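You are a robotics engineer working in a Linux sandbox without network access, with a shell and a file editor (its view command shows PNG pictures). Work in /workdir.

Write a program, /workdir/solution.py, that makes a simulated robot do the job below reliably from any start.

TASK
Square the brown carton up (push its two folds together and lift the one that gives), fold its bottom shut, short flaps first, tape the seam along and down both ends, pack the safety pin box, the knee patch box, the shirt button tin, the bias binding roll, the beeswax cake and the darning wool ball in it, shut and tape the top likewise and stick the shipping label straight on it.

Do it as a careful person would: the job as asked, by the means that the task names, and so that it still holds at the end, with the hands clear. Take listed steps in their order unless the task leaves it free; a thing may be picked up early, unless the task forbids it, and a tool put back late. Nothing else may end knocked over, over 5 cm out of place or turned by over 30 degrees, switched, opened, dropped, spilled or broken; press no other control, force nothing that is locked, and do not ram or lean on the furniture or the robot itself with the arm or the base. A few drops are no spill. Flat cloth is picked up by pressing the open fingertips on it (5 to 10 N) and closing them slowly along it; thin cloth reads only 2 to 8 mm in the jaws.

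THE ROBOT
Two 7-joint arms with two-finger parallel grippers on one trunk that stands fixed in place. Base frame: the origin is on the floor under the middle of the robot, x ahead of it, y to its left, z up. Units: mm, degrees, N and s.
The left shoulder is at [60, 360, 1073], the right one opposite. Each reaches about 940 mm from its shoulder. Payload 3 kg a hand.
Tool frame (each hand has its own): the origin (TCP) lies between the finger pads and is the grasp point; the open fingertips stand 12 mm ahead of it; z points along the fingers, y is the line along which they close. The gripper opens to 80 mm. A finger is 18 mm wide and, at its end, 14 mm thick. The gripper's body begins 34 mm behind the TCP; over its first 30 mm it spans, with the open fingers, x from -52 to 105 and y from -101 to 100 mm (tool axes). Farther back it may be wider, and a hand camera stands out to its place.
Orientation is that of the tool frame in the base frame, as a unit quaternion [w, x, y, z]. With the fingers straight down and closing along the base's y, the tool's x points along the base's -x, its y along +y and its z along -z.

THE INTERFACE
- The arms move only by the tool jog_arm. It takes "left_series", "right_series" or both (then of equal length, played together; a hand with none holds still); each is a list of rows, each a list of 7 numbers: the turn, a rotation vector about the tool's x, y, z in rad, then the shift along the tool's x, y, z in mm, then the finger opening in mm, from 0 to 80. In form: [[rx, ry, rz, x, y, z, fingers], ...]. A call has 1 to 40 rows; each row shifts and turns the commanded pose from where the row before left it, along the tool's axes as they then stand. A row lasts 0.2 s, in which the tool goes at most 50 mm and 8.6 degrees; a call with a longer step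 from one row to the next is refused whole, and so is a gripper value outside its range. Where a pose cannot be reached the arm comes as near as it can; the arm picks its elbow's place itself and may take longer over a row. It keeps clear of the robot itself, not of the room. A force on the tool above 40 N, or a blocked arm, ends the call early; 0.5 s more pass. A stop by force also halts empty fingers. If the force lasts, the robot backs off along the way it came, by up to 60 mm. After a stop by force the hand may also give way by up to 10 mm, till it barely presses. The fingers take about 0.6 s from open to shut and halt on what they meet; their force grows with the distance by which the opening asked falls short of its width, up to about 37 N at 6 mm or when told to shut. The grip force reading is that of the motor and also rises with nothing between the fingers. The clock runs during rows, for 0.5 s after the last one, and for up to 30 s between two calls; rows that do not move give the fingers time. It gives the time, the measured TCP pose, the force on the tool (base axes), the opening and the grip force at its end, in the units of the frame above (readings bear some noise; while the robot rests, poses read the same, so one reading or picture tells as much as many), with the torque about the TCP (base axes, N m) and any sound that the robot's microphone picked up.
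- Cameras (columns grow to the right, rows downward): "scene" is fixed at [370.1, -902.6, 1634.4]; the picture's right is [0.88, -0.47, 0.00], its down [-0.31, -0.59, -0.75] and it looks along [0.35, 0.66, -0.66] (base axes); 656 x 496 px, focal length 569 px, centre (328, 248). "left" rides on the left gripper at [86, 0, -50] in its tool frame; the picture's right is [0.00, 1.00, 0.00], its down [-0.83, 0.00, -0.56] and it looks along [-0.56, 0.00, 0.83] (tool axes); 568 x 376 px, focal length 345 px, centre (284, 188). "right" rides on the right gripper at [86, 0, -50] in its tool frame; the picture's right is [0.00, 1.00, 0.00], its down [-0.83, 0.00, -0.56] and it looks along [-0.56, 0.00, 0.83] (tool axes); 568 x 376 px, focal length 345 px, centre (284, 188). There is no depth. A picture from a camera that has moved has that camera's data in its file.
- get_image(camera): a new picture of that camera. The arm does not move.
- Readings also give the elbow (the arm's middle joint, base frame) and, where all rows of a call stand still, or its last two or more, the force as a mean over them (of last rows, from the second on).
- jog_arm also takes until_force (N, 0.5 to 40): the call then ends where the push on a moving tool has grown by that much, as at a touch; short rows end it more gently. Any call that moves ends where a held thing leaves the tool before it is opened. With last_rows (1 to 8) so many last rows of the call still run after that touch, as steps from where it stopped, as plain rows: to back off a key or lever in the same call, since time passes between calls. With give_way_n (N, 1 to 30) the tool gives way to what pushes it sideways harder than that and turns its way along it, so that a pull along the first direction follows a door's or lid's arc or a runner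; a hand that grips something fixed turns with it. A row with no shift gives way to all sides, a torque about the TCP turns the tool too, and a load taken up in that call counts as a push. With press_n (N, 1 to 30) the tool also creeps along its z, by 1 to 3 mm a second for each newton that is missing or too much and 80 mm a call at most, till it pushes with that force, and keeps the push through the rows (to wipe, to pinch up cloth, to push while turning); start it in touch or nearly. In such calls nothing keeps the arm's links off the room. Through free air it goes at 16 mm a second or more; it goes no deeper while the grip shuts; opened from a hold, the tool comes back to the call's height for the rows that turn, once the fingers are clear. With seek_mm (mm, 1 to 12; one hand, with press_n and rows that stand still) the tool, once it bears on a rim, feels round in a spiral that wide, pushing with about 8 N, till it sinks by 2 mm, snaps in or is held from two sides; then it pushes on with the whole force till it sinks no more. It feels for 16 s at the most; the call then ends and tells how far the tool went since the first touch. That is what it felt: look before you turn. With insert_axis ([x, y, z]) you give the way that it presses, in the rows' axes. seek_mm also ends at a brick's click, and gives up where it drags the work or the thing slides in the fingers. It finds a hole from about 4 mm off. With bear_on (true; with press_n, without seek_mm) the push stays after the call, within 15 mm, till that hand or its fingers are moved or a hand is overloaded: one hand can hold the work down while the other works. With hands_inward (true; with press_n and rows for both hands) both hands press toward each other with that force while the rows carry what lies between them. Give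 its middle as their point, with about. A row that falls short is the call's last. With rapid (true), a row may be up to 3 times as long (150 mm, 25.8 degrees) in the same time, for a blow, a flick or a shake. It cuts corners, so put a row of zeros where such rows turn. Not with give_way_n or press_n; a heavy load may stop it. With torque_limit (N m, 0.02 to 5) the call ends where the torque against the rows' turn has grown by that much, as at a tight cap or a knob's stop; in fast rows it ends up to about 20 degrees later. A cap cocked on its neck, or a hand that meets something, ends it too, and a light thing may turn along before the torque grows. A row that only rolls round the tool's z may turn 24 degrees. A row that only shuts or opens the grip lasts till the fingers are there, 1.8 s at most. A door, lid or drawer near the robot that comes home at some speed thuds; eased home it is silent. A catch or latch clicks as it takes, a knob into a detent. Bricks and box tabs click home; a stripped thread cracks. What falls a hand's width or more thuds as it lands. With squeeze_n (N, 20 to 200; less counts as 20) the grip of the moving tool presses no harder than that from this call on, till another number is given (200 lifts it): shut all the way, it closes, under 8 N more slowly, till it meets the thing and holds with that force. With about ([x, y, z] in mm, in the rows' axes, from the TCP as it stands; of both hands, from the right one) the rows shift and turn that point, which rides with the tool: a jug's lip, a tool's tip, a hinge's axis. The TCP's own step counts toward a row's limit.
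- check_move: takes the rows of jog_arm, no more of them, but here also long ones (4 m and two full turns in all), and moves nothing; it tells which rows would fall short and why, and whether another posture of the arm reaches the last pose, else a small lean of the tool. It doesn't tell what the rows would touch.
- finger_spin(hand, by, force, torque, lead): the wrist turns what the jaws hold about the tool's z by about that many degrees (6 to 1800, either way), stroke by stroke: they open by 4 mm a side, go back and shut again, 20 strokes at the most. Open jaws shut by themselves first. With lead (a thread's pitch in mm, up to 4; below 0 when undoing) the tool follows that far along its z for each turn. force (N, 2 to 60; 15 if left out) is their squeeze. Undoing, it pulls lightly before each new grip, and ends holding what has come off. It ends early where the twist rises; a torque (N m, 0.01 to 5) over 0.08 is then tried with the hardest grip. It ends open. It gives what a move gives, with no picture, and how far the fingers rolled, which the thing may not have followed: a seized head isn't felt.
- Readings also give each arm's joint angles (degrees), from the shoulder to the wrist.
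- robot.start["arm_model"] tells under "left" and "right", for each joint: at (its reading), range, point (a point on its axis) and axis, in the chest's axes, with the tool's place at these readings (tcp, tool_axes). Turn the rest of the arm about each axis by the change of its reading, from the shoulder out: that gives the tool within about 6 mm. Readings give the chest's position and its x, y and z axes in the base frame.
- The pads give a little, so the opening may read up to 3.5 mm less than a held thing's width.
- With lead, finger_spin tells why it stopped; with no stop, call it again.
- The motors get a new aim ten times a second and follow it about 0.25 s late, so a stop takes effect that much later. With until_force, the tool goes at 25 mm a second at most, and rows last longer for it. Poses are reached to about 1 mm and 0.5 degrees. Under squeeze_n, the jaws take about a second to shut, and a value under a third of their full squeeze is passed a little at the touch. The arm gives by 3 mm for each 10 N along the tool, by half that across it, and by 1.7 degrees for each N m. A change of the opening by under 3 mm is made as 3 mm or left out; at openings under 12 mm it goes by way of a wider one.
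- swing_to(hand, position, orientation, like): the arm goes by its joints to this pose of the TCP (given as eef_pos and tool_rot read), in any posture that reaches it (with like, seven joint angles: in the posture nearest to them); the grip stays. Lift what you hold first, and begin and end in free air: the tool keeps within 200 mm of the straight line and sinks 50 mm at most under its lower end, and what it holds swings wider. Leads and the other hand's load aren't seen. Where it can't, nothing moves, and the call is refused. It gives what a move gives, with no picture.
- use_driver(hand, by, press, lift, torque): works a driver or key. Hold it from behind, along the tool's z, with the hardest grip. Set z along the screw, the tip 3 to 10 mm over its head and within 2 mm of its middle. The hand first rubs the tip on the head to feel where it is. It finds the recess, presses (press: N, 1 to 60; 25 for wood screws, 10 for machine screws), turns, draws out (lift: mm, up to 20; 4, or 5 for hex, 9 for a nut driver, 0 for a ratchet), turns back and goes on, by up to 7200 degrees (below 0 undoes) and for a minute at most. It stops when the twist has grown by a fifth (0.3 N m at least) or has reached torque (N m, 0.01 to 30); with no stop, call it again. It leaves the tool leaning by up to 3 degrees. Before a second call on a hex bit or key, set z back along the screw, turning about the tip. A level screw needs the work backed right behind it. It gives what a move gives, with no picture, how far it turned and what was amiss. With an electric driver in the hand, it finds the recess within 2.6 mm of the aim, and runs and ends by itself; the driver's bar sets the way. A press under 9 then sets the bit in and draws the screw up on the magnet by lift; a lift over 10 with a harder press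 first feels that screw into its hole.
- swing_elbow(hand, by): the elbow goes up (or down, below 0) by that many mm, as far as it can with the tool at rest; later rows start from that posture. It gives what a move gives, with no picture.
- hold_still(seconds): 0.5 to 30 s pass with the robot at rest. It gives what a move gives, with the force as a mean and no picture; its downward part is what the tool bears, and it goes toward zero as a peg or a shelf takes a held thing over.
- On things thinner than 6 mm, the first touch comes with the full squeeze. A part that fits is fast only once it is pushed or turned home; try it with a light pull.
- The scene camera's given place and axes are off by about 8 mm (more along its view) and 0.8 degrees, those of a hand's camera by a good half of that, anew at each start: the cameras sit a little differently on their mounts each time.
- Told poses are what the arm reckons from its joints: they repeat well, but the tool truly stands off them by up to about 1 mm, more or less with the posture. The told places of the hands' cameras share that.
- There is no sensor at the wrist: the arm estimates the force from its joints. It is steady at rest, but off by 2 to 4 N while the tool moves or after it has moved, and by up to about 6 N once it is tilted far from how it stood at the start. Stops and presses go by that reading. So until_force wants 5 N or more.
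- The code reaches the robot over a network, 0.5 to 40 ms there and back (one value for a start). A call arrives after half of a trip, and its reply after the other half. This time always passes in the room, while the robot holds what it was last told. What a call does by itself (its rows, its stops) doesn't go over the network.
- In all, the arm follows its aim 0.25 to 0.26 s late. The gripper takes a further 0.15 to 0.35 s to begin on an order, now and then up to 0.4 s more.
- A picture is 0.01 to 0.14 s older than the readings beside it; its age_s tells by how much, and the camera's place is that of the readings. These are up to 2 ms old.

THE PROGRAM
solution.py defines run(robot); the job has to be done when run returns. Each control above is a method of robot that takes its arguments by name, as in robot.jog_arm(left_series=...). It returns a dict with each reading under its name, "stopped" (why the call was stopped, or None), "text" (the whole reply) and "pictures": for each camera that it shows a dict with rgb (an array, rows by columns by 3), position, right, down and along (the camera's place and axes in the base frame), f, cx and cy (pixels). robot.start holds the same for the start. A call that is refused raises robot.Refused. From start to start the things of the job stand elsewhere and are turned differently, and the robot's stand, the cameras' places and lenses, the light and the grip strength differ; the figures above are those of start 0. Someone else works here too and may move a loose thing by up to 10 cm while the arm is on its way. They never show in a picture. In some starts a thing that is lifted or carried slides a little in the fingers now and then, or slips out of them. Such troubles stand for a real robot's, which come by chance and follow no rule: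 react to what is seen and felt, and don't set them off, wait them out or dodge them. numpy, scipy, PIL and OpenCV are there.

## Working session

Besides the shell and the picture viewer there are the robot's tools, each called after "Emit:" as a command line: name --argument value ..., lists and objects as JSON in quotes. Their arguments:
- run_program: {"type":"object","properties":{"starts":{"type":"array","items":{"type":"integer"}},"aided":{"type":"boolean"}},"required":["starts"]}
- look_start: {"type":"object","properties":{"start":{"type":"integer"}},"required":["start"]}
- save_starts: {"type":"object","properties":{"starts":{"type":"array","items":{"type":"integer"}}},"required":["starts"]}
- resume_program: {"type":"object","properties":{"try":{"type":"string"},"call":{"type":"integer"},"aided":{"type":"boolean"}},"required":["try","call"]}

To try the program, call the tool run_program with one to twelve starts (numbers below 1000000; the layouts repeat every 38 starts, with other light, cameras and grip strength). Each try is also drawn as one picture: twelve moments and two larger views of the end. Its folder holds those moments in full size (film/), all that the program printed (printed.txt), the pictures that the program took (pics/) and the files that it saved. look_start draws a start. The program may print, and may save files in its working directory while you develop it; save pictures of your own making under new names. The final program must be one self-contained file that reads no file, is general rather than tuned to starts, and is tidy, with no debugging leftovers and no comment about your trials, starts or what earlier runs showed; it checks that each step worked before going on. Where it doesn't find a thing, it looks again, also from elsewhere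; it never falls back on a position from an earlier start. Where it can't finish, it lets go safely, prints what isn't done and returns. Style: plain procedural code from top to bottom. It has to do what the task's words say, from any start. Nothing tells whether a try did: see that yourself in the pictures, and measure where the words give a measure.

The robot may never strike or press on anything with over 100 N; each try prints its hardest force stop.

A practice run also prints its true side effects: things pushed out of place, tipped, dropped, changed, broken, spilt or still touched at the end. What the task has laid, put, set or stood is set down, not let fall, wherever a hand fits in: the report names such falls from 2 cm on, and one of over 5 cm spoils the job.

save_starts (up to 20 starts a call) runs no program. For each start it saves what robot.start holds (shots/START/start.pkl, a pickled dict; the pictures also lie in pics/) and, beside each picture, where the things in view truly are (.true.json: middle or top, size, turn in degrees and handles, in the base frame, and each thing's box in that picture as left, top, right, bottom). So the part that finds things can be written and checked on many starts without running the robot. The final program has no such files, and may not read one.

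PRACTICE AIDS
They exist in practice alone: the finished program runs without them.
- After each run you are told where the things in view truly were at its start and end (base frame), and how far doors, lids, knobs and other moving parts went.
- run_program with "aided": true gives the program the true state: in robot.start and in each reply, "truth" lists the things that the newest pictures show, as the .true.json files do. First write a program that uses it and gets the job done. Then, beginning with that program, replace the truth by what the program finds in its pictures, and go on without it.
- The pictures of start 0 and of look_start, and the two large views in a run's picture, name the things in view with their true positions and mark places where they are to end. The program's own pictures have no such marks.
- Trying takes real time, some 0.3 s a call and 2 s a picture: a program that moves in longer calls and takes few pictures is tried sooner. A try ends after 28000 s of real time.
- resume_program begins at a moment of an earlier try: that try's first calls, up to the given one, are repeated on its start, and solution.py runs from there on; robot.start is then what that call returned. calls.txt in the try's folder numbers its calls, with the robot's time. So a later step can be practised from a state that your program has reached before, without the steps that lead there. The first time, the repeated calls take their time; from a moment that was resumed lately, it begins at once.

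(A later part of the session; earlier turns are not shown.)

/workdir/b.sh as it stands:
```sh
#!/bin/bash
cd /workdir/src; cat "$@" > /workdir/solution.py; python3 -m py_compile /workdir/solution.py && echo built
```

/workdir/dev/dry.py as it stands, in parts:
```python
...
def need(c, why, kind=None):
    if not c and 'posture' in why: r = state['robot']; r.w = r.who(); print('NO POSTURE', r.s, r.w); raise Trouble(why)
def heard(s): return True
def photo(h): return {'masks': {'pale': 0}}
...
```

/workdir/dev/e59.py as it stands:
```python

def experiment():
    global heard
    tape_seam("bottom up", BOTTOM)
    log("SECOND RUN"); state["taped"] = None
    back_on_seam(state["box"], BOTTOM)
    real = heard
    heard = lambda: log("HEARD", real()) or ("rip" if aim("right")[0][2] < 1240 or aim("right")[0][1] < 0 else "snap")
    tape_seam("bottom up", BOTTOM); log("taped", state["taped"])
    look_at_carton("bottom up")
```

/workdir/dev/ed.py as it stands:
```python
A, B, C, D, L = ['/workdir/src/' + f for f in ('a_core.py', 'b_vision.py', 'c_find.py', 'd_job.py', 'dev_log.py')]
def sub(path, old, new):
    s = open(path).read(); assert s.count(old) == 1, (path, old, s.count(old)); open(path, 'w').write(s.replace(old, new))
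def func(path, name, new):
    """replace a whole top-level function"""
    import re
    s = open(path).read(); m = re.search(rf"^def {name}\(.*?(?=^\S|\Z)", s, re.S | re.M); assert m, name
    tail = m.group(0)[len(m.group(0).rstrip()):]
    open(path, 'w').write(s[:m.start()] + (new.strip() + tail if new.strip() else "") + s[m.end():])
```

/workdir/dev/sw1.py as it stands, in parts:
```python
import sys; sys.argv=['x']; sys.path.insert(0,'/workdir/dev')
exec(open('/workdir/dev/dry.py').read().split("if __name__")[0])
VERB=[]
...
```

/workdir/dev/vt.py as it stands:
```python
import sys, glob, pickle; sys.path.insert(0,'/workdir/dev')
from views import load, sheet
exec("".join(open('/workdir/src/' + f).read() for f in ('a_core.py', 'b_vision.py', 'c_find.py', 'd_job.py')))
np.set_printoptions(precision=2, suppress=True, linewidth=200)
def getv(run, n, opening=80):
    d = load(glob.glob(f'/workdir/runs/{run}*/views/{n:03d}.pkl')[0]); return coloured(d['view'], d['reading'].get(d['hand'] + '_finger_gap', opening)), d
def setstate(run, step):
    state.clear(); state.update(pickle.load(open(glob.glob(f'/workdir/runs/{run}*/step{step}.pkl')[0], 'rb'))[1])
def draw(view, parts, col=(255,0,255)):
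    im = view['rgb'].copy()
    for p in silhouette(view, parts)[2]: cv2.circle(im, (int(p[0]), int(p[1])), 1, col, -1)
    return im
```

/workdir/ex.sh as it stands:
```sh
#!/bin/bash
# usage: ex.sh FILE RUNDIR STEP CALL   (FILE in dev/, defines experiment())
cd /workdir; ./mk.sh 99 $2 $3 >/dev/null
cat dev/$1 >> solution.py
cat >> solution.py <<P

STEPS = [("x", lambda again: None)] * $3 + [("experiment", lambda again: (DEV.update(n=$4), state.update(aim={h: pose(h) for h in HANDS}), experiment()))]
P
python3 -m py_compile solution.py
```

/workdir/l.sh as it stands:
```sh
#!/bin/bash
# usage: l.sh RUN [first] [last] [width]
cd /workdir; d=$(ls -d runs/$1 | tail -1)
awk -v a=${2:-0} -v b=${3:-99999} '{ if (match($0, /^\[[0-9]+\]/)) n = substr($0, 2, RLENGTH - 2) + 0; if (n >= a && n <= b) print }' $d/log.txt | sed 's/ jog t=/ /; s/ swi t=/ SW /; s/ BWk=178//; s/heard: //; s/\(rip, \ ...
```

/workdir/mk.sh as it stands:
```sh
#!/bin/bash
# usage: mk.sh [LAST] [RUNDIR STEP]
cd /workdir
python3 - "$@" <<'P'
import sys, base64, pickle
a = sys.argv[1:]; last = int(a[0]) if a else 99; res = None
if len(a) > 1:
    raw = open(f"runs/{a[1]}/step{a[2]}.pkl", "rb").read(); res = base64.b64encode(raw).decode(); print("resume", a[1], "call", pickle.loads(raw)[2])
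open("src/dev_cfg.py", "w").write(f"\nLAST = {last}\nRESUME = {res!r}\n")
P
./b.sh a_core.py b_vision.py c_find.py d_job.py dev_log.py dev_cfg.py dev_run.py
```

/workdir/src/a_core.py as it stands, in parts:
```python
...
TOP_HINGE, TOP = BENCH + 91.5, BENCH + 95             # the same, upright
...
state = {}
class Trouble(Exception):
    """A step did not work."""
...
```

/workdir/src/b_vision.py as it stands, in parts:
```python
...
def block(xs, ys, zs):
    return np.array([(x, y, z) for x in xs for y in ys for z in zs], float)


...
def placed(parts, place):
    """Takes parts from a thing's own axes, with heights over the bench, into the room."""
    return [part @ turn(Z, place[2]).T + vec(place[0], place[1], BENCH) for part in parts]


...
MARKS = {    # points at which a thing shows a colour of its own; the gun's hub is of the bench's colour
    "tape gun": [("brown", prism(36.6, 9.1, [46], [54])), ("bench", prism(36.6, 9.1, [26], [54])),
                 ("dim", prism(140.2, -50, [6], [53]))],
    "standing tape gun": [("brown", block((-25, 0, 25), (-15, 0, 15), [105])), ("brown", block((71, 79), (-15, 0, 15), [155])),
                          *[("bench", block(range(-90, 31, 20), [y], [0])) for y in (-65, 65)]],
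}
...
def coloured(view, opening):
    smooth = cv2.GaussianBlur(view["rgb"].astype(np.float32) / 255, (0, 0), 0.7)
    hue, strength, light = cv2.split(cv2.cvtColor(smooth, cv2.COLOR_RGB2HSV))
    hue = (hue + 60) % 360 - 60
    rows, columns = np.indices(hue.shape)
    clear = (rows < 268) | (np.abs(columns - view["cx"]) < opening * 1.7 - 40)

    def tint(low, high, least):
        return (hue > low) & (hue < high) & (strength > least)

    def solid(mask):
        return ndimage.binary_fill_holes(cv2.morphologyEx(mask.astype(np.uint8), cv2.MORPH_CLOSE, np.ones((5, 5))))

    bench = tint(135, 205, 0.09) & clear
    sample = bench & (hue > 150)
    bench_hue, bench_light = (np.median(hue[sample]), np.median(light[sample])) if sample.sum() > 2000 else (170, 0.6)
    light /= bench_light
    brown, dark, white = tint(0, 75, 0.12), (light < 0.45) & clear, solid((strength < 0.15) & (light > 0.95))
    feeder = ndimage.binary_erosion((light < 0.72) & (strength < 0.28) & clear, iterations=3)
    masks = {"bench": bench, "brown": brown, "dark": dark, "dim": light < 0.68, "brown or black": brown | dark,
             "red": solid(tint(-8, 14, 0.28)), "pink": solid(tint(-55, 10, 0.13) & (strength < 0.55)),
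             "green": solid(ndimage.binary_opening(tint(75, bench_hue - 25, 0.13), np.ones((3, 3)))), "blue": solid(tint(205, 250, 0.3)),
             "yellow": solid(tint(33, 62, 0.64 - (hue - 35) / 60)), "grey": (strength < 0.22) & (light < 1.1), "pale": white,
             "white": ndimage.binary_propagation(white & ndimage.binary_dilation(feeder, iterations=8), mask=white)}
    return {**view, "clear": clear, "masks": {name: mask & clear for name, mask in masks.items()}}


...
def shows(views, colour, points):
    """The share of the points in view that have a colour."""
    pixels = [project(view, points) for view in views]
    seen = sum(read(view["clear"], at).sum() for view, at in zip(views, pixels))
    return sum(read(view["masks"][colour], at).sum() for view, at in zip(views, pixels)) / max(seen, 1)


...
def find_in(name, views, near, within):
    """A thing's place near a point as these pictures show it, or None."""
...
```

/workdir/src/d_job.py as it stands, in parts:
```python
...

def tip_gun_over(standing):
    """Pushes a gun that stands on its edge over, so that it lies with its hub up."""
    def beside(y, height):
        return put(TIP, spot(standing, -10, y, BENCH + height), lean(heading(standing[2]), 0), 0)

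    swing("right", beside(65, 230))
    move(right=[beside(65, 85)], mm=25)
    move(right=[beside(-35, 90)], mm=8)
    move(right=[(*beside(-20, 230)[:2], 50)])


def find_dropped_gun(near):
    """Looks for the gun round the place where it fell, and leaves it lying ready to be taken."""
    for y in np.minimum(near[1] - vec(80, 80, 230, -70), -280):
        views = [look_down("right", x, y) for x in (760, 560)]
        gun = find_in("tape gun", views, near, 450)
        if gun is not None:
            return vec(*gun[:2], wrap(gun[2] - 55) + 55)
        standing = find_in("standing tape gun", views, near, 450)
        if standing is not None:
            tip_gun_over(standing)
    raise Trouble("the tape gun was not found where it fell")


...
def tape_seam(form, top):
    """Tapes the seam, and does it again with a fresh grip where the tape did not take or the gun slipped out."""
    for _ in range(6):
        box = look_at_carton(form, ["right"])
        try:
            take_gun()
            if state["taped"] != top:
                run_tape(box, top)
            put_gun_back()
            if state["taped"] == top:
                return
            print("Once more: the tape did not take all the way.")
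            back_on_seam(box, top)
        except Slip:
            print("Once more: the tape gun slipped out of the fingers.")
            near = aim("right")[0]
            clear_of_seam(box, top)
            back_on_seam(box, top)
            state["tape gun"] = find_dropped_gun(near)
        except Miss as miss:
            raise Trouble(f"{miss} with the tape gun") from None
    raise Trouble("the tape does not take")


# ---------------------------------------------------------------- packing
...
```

```bash
cd /workdir && cat > /tmp/ed5.py <<'P'
import sys; sys.path.insert(0,'dev')
from ed import *
sub(B, """"standing tape gun": [("brown", block((-25, 0, 25), (-15, 0, 15), [105])), ("brown", block((71, 79), (-15, 0, 15), [155])),""",
 """"standing tape gun": [("tape", block((-25, 0, 25), (-15, 0, 15), [105])), ("brown", block((71, 79), (-15, 0, 15), [155])),""")
sub(B, """"brown or black": brown | dark,
""", """"brown or black": brown | dark,
             "tape": tint(18, 44, 0.25),
""")
sub(D, "near, 450)\n        if gun is", "near, 320)\n        if gun is")
sub(D, "near, 450)\n        if standing", "near, 320)\n        if standing")
P
python3 /tmp/ed5.py; cat > /tmp/t1.py <<'P'
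import sys; sys.path.insert(0,'/workdir/dev')
import vt
from vt import *
for run, step, pairs, near in (('093_start63', 13, [(377,379),(381,383),(385,387)], (597,-179)), ('093_start61', 4, [(135,137),(143,145),(147,149),(151,153)], (668,-368))):
    setstate(run, step)
    for p in pairs:
        vs = [getv(run if '63' in run else '107_start61', n)[0] for n in p]
        for w in (320, 450):
            pl = find_in('standing tape gun', vs, near, w)
            print(run, p, w, pl, pl is not None and [round(float(shows(vs, m, *placed([pts], pl))), 2) for m, pts in MARKS['standing tape gun']])
P
python3 /tmp/t1.py; grep -n "tip_gun_over\|standing" runs/*/log.txt | grep -v None | grep -v "====" | head
```

```text
093_start63 (377, 379) 320 [ 676.34 -256.95   68.87] [0.88, 1.0, 1.0, 1.0]
093_start63 (377, 379) 450 [ 676.34 -256.95   68.87] [0.88, 1.0, 1.0, 1.0]
093_start63 (381, 383) 320 [ 676.7  -257.24   69.26] [0.88, 1.0, 0.91, 1.0]
093_start63 (381, 383) 450 [ 676.7  -257.24   69.26] [0.88, 1.0, 0.91, 1.0]
093_start63 (385, 387) 320 [ 678.59 -256.63   70.76] [1.0, 1.0, 1.0, 1.0]
093_start63 (385, 387) 450 [ 678.59 -256.63   70.76] [1.0, 1.0, 1.0, 1.0]
093_start61 (135, 137) 320 None False
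093_start61 (135, 137) 450 None False
093_start61 (143, 145) 320 None False
093_start61 (143, 145) 450 None False
093_start61 (147, 149) 320 None False
093_start61 (147, 149) 450 None False
093_start61 (151, 153) 320 None False
093_start61 (151, 153) 450 None False
runs/107_start61/log.txt:50:[138] tip_gun_over:1215 swi t=292 |r 546,-746,1121.8 F=-0.1,0.6,2.0 g=50.5 q=-37,11,-2,96,0,73,-128
runs/107_start61/log.txt:51:[139] tip_gun_over:1216 jog t=293 |r 549,-745,980.8 F=1.7,3.0,8.0 g=0.0
runs/107_start61/log.txt:52:[140] tip_gun_over:1217 jog t=296 |r 644,-748,984.7 F=-10.0,1.5,6.9 g=0.0
runs/107_start61/log.txt:53:[141] tip_gun_over:1218 jog t=298 |r 632,-746,1121.9 F=1.0,-0.3,-0.6 g=49.9
```

```bash
cd /workdir && ./ex.sh e59.py 093_start61 4 93
```

```text
(no output)
```

Emit:
resume_program --try "093_start61" --call 93

```text
start 61: the program ran to its end; ended at 420 s after 114 calls; force stops 0; side effects: none; picture: runs/108_start61/film.png
truly, at the start (base frame, mm): brown carton middle [605.0, 81.0, 882.0], turned -79.0 degrees; safety pin box middle [783.0, 406.0, 896.0], turned -166.0 degrees; brown carton inside top [566.0, 73.0, 958.0], turned -79.0 degrees; knee patch box middle [692.0, 391.0, 898.0], turned -174.0 degrees; shirt button tin middle [601.0, 376.0, 897.0], turned -166.0 degrees; bias binding roll middle [798.0, 316.0, 899.0], turned -174.0 degrees; beeswax cake middle [707.0, 300.0, 896.0], turned -166.0 degrees; darning wool ball middle [617.0, 285.0, 901.0], turned -174.0 degrees; shipping label middle [488.0, -450.0, 955.0], turned -84.0 degrees; brown carton back bottom flap middle [552.0, -82.0, 891.0], turned to 0.0 degrees (shut 90.0, open 0.0); brown carton back wall middle [634.0, -66.0, 891.0], turned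 to 178.0 degrees (shut 90.0, open 0.0); brown carton left bottom flap middle [520.0, 100.0, 888.0], turned to 0.0 degrees (shut 90.0, open 0.0); teal tape gun middle [629.0, -293.0, 909.0], turned -3.0 degrees; brown carton back top flap middle [716.0, -50.0, 891.0], turned to 0.0 degrees (shut 90.0, open 0.0); brown carton left wall middle [598.0, 115.0, 888.0], turned to 2.0 degrees (shut 90.0, open 0.0); brown carton front bottom flap middle [523.0, 65.0, 882.0], turned to 0.0 degrees (shut 90.0, open 0.0)
truly, at the end (base frame, mm): brown carton middle [518.0, -3.0, 1001.0], turned -76.0 degrees; safety pin box middle [783.0, 406.0, 896.0], turned -166.0 degrees; brown carton inside top [593.0, 16.0, 1041.0], turned -76.0 degrees; knee patch box middle [692.0, 391.0, 898.0], turned -174.0 degrees; shirt button tin middle [601.0, 376.0, 897.0], turned -166.0 degrees; bias binding roll middle [798.0, 316.0, 899.0], turned -174.0 degrees; beeswax cake middle [707.0, 300.0, 896.0], turned -166.0 degrees; darning wool ball middle [617.0, 285.0, 901.0], turned -174.0 degrees; shipping label middle [488.0, -450.0, 955.0], turned -84.0 degrees; brown carton left bottom flap middle [575.0, 87.0, 1043.0], turned to 90.0 degrees (shut 90.0, open 0.0); brown carton front bottom flap middle [556.0, 6.0, 1047.0], turned to 90.3 degrees (shut 90.0, open 0.0); brown carton right bottom flap middle [611.0, -55.0, 1043.0], turned to 90.0 degrees (shut 90.0, open 0.0); brown carton left wall middle [566.0, 124.0, 1001.0], turned to 90.2 degrees (shut 90.0, open 0.0); brown carton right wall middle [620.0, -92.0, 1001.0], turned to 90.2 degrees (shut 90.0, open 0.0); brown carton back bottom flap middle [630.0, 26.0, 1047.0], turned to 90.3 degrees (shut 90.0, open 0.0); brown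 carton left top flap middle [565.0, 125.0, 922.0], turned to -1.3 degrees (shut 90.0, open 0.0)
truly, parts that move: brown carton back bottom flap turns from 90 (shut) to 0 (open) degrees: 0 at the start, 0 to 90.3 on the way, 90.3 at the end; brown carton back wall turns from 90 (shut) to 0 (open) degrees: 178 at the start, 89.7 to 178 on the way, 89.8 at the end; brown carton left bottom flap turns from 90 (shut) to 0 (open) degrees: 0 at the start, 0 to 90 on the way, 90 at the end; brown carton back top flap turns from 90 (shut) to 0 (open) degrees: 0 at the start, 0 to 1.8 on the way, 1.4 at the end; brown carton left wall turns from 90 (shut) to 0 (open) degrees: 2 at the start, 2 to 90.3 on the way, 90.2 at the end; brown carton front bottom flap turns from 90 (shut) to 0 (open) degrees: 0 at the start, 0 to 90.3 on the way, 90.3 at the end; brown carton left top flap turns from 90 (shut) to 0 (open) degrees: -1.3 at the start, -1.3 to -1.3 on the way, -1.3 at the end; brown carton right bottom flap turns from 90 (shut) to 0 (open) degrees: 89.7 at the start, 89.7 to 90 on the way, 90 at the end
Once more: the tape gun slipped out of the fingers.
ALL DONE
```

```bash
cd /workdir; ./l.sh 108_start61 0 9999 210 | sed -n '/SECOND/,$p'
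```

```text
SECOND RUN
[138] back_on_seam:1248 SW 289 |l 576,90,1209.7 F=-2.7,-1.4,-1.6 g=19.7 q=21,-4,2,107,17,66,-58
[139] back_on_seam:1249 292 |l 575,90,1089.3 F=-0.5,-1.6,-1.3 g=39.7
[140] hold_seam:977 294 |l 575,90,1063.5 F=-2.3,-0.8,7.4 g=35.7
[141] bear_down:963 294 |l 575,90,1063.4 F=-2.6,-0.6,10.9 g=35.7
[142] bear_down:963 295 |l 576,90,1063.1 F=-2.7,-0.6,13.0 g=35.7
[143] face:325 SW 298 |l 576,90,1063.1 F=-1.4,0.2,12.5 g=35.7 |r 611,-188,1253.9 F=1.5,0.0,-2.7 g=49.9 q=29,3,-15,89,11,87,-82
[144] views_of_carton:708 photo right
[145] face:325 SW 301 |l 576,90,1063.1 F=-1.3,-0.4,12.8 g=35.7 |r 460,-141,1254.0 F=-0.3,0.1,-0.6 g=49.9 q=27,-24,0,119,4,76,-24
[146] views_of_carton:708 photo right
   fit bottom up [593.5  17.6  14.3] -> [593.4  17.7  14.7] shear 90.0 share 0.91 [88. 88. 83. 88.]
[147] take_gun:1123 SW 303 |l 576,90,1063.1 F=-1.1,-0.5,12.4 g=35.7 |r 585,-311,1113.8 F=0.7,0.7,0.8 g=49.9 q=5,-5,0,118,0,67,8
[148] has_moved:594 photo right
   find tape gun [ 631.1 -299.3   -2.6] true None
[149] take_gun:1131 306 |l 576,90,1063.1 F=-1.4,-0.7,12.5 g=35.7 |r 585,-314,974.1 F=0.3,-0.2,-0.4 g=40.0
[150] take_gun:1132 309 |l 576,90,1063.1 F=-1.7,-0.6,12.6 g=35.7 |r 585,-315,923.3 F=1.2,0.3,0.9 g=40.0
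[151] take_gun:1133 310 |l 576,90,1063.1 F=-1.5,-0.5,12.3 g=35.7 |r 585,-315,923.5 F=0.5,0.1,0.7 g=22.0
[152] take_gun:1136 312 |r 585,-315,1024.8 F=1.6,0.6,1.5 g=0.0 <stopped in row 4 (right hand): the held thing left the tool>
[153] clear_of_seam:1240 313 |r 585,-315,1197.8 F=0.6,-0.8,-1.6 g=49.9
[154] park:309 SW 315 |r 420,-430,1229.9 F=-0.2,-0.9,-0.2 g=49.9 q=-10,-34,-0,128,-0,86,-10
[155] hold_seam:977 317 |l 575,89,1063.0 F=-2.0,0.5,7.5 g=35.7
[156] bear_down:963 318 |l 575,90,1063.0 F=-2.0,0.1,10.4 g=35.7
[157] bear_down:963 318 |l 575,90,1062.9 F=-2.4,0.1,11.9 g=35.7
[158] bear_down:963 319 |l 575,90,1062.9 F=-1.2,0.8,13.5 g=35.7
[159] face:325 SW 324 |l 575,90,1062.9 F=-2.2,0.7,14.2 g=35.7 |r 720,-396,1270.6 F=2.2,0.2,1.4 g=49.9 q=2,-1,-6,102,2,44,-185
[160] look_down:579 photo right
[161] face:325 SW 326 |l 575,90,1062.9 F=-2.1,0.9,14.1 g=35.7 |r 519,-396,1270.3 F=2.0,-2.1,-0.9 g=49.9 q=-2,-36,-3,136,1,46,-185
[162] look_down:579 photo right
   find tape gun [ 628.6 -312.4    5.7] true None
[163] face:325 SW 330 |l 575,90,1062.9 F=-1.6,-0.3,13.3 g=35.7 |r 611,-188,1254.0 F=1.4,0.8,1.1 g=49.9 q=7,3,7,89,10,87,-82
[164] views_of_carton:708 photo right
[165] face:325 SW 333 |l 575,90,1062.9 F=-1.4,1.0,13.1 g=35.7 |r 460,-141,1254.1 F=1.8,0.8,-0.7 g=49.9 q=27,-24,0,119,4,76,-24
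[166] views_of_carton:708 photo right
   fit bottom up [593.4  17.7  14.7] -> [594.8  17.4  14.1] shear 90.3 share 0.90 [88. 88. 85. 88.]
[167] take_gun:1123 SW 335 |l 575,90,1062.9 F=-1.1,-0.5,12.9 g=35.7 |r 586,-334,1113.9 F=-0.1,0.5,-1.1 g=49.9 q=3,-5,-0,118,0,67,-3
[168] has_moved:594 photo right
   find tape gun [ 631.8 -314.9    5.8] true None
[169] take_gun:1131 338 |l 575,90,1062.9 F=-1.4,-0.2,12.9 g=35.7 |r 589,-337,973.6 F=0.6,-0.3,-1.2 g=40.0
[170] take_gun:1132 341 |l 575,90,1062.9 F=-1.4,-0.3,13.0 g=35.7 |r 589,-337,923.1 F=1.0,0.0,1.2 g=40.0
[171] take_gun:1133 342 |l 575,90,1062.9 F=-1.4,-0.3,13.0 g=35.7 |r 588,-337,923.2 F=1.1,0.6,1.3 g=22.0
[172] take_gun:1136 344 |l 575,90,1062.9 F=-0.9,-0.8,13.0 g=35.7 |r 585,-315,1053.3 F=2.8,-1.1,-4.6 g=22.0
[173] run_tape:1178 351 |l 575,90,1062.9 F=-1.7,-0.8,13.7 g=35.7 |r 615,-125,1195.6 F=2.4,-5.1,-4.1 g=22.0 TIGHT r j5=-158
HEARD 
[174] press:1171 352 |l 575,90,1062.9 F=-1.6,-0.2,13.4 g=35.7 |r 613,-115,1195.8 F=2.2,-5.6,-4.5 g=22.0 TIGHT r j5=-156
[175] press:1171 353 |l 575,90,1062.9 F=-1.5,-0.2,13.3 g=35.7 |r 612,-112,1195.7 F=2.0,-6.2,-5.1 g=22.0 TIGHT r j5=-157
[176] press:1171 354 |l 575,90,1062.9 F=-1.2,-0.8,13.0 g=35.7 |r 611,-109,1195.4 F=1.4,-8.4,-4.7 g=22.0 TIGHT r j5=-156 <rip>
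[177] press:1171 354 |l 575,90,1062.9 F=-1.7,0.0,13.6 g=35.7 |r 611,-109,1195.0 F=1.7,-9.7,-5.6 g=22.0 TIGHT r j5=-155
[178] run_tape:1181 359 |l 575,90,1062.9 F=-1.5,-0.7,13.7 g=35.7 |r 605,-86,1256.7 F=0.8,-5.7,-5.4 g=22.0 <rip>
HEARD ripheard: rip
[179] press:1171 360 |l 575,90,1062.9 F=-1.0,-0.8,12.9 g=35.7 |r 605,-86,1251.7 F=0.6,-5.7,4.0 g=22.0 <rip>
[180] run_tape:1185 361 |l 575,90,1062.9 F=-1.3,-0.5,13.2 g=35.7 |r 600,-65,1251.8 F=1.8,-6.7,4.4 g=22.0 <rip>
[181] run_tape:1188 364 |l 705,450,1252.6 F=-1.1,-0.9,-0.3 g=35.7 |r 600,-64,1251.7 F=-0.3,-4.8,4.4 g=22.0
[182] run_tape:1189 SW 368 |l 704,450,1253.6 F=-0.1,-0.3,-0.4 g=35.7 |r 600,-64,1251.7 F=0.9,-5.0,4.9 g=22.0 q=16,4,-25,93,6,62,-11
[183] run_tape:1190 375 |r 524,239,1191.6 F=1.0,-4.4,3.6 g=22.0 <rip+ rip>
[184] run_tape:1191 377 |r 509,295,1088.4 F=0.5,-4.2,1.5 g=22.0 <rip>
HEARD ripheard: ripheard: rip+ ripheard: rip
[185] run_tape:1194 381 |l 583,29,1080.2 F=-0.1,-0.7,-1.8 g=19.7
[186] run_tape:1195 382 |l 582,29,1061.2 F=-2.2,-1.7,0.4 g=19.7
[187] bear_down:963 383 |l 582,29,1061.1 F=-1.9,-0.6,6.8 g=19.7
[188] bear_down:963 384 |l 582,29,1061.0 F=-3.3,0.2,10.4 g=19.7
[189] bear_down:963 385 |l 583,30,1061.0 F=-4.0,0.7,13.8 g=19.7
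[190] run_tape:1198 387 |l 583,29,1060.9 F=-3.4,0.7,14.1 g=19.7 |r 502,321,1074.6 F=0.5,-4.3,-5.3 g=22.0
HEARD 
[191] press:1171 388 |l 583,29,1060.9 F=-2.7,0.0,13.6 g=19.7 |r 503,313,1078.2 F=0.4,-0.3,-5.5 g=22.0 <rip>
[192] press:1171 389 |l 583,29,1060.9 F=-2.6,-0.1,13.7 g=19.7 |r 503,313,1078.3 F=0.4,-0.1,-5.5 g=22.0
[193] press:1171 390 |l 583,29,1060.9 F=-1.9,-1.6,13.6 g=19.7 |r 503,313,1078.5 F=0.3,1.2,-5.4 g=22.0
[194] press:1171 391 |l 583,28,1060.9 F=-1.3,-2.5,13.3 g=19.7 |r 505,304,1090.6 F=-0.5,2.4,-4.4 g=22.0 <rip>
[195] press:1171 393 |l 583,28,1060.9 F=-1.6,-2.5,13.3 g=19.7 |r 509,290,1101.5 F=-0.4,2.3,-5.6 g=22.0 <rip>
[196] run_tape:1202 394 |l 583,28,1060.9 F=-1.5,-2.6,13.6 g=19.7 |r 508,300,1101.0 F=1.0,-5.6,-4.9 g=22.0
HEARD ripheard: ripheard: rip
[197] run_tape:1205 399 |l 705,450,1253.1 F=-1.0,-0.6,0.0 g=19.7 |r 508,300,1101.0 F=0.5,-5.0,-5.2 g=22.0
[198] run_tape:1206 402 |r 514,272,1250.5 F=1.3,-4.5,-5.2 g=22.0 <snap>
HEARD snap
[199] run_tape:1208 404 |r 614,-121,1278.3 F=2.2,-3.9,-4.0 g=22.0
[200] put_gun_back:1144 410 |r 585,-316,963.7 F=0.0,-0.4,-2.2 g=22.0
[201] put_gun_back:1145 412 |r 585,-316,923.9 F=2.9,-0.8,-3.0 g=22.0
[202] put_gun_back:1146 414 |r 585,-316,923.8 F=2.4,-1.5,-0.1 g=49.9
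[203] put_gun_back:1148 416 |r 585,-315,1174.0 F=-0.1,0.0,-0.3 g=49.9
taped 1048.0
[204] face:325 SW 418 |r 462,-141,1253.8 F=1.9,-1.5,-1.3 g=49.9 q=28,-24,-0,119,4,75,-24
[205] face:325 SW 420 |l 462,176,1253.7 F=0.2,-1.5,0.5 g=19.7 q=22,-26,0,121,5,76,-28
[206] views_of_carton:709 photo left
[207] views_of_carton:709 photo right
   fit bottom up [594.8  17.4  14.1] -> [594.2  16.   14.3] shear 89.8 share 0.97 [89. 88. 88. 88.]
```

```bash
cd /workdir && cat > /tmp/ed6.py <<'P'
import sys; sys.path.insert(0,'dev')
from ed import *
sub('dev/dry.py', "def heard(s): return True", "def heard(): return 'rip'")
sub(D, '''            tip_gun_over(standing)
    raise Trouble("the tape gun was not found where it fell")
''', '''            tip_gun_over(standing)
    return None
''')
sub(D, '''and leaves it lying ready to be taken."""''', '''and leaves it lying ready to be taken. Returns its place, or None."""''')
sub(D, '''            state["tape gun"] = find_dropped_gun(near)
''', '''            state["tape gun"] = find_dropped_gun(near)
            if state["tape gun"] is None:
                need(state["taped"] == TOP, "the tape gun was not found where it fell")
                state.pop("gun's home")
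                return print("The tape gun could not be put back.")
''')
P
python3 /tmp/ed6.py; sed -n 80,140p dev/dry.py | cut -c1-220; OMP_NUM_THREADS=1 timeout 200 python3 dev/dry.py "[34,28]" 6 2>&1 | head -40
```

```text
def heard(): return 'rip'
def photo(h): return {'masks': {'pale': 0}}
def still_there(*a): return True
def find_carton(form, views):
    guess = state['box']; state['shear'] = {'flat': 2, 'lying': 32, 'sleeve': 32}.get(form, 90)
    C = carton_parts(form, state['shear'], state['flaps'] if form == 'open' else [88 * (form in ('shut', 'bottom up'))] * 4).reshape(-1, 3); lo, hi = C.min(0), C.max(0)
    state['cbox'] = {'CARTON': (vec(*spot(guess, *(lo + hi)[:2] / 2, 0)[:2], guess[2]), (hi - lo)[:2] / 2, BENCH + hi[2])}
    return True
def project(*a): return None
def read(*a): return 1
def shows(*a): return 1
def fit_shape(shape, colour, guess, *a): return guess, 1
def has_moved(name, hand):
    if name in ITEMS: state['gone'] = state.get('gone', ()) + (name,)
    return False
def find_flat(near): return near
def fit_carton(place, form, views): return place, 2, 0, 1
_gap = gap
def gap(h): return {'take_gun': 22, 'take_item': 45}.get(sys._getframe(1).f_code.co_name, 3)
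def survey():
    T = state['robot'].T
    for n, m in (('tray', 'order tray'), ('tape gun', 'teal tape gun'), ('label', 'shipping label'), *[(i, i) for i in ITEMS]): state[n] = vec(*T[m]['centre'][:2], T[m]['yaw'] + 90 * (n == 'label'))
    c = T['brown carton']; c = vec(*c['centre'][:2], c['yaw']); g = T['teal tape gun']['centre'][0]
    state['edge'] = EDGE.get(state['robot'].s, min(585, round((T['shipping label']['centre'][0] - 99 - 35) / 50) * 50 + 35))
    for h in HANDS: park(h)
    return vec(*spot(c, 75, 0, 0)[:2], c[2] + 90)
EDGE = pickle.load(open('/workdir/dev/edges.pkl', 'rb')) if glob.glob('/workdir/dev/edges.pkl') else {}
VERB = []
def one(s):
    T = layout(s)
    if any(n not in T for n in ('teal tape gun', 'order tray', 'brown carton', 'shipping label', *ITEMS)): print('skip', s); return s, {}
    r = Fake(s, T); begin(r)
    try: [step(False) for _, step in STEPS]
    except Trouble as t: print('TROUBLE', s, t, r.w)
    w = working_place(); print(s, state['edge'], w, packing_place(w), end=';  '); return s, r.log
if __name__ == '__main__':
    from multiprocessing import Pool
    starts = eval(sys.argv[1]); limit = float(sys.argv[2]); VERB = sys.argv[3:]; out = {}
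    for s, lg in Pool(2).map(one, starts):
        for k, (v, extra) in lg.items(): out.setdefault(k, []).append((v, s, extra))
    for k, L in out.items():
        bad = sorted(x for x in L if x[0] < limit)
        if bad and not ('feeder' in bad[0][2] and bad[0][0] > 2): print(f"{k[0]:26s}{k[1]:9s} {bad[0][0]:5.0f} {bad[0][2]}  {len(bad)}: {[b[1] for b in bad[:5]]}")
28 535 [617. -10.   5.] [600. -55.  55.];  34 584 [666. -95.  -3.] [ 634. -135.   55.];  run_tape:478@tape_bot     arms        -11 fore1/fore2  1: [34]
run_tape:479@tape_bot     arms        -16 fore1/fore2  1: [34]
run_tape:482@tape_bot     arms        -18 fore1/fore2  1: [34]
run_tape:485@tape_bot     arms        -29 fore1/wrist  1: [34]
run_tape:486@tape_bot     arms        -29 fore1/wrist  1: [34]
run_tape:489@tape_bot     arms        -21 fore1/fore2  1: [34]
take_item:633@pack_ite    obs l         2 bias binding roll/hand  1: [34]
take_item:635@pack_ite    obs l         2 bias binding roll/hand  1: [34]
run_tape:482@tape_top     obs r         5 order tray/hand  1: [34]
run_tape:485@tape_top     arms         -1 fore1/fore2  1: [34]
run_tape:486@tape_top     arms         -1 fore1/fore2  1: [34]
```

```bash
cd /workdir && ./mk.sh
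```

```text
built
```

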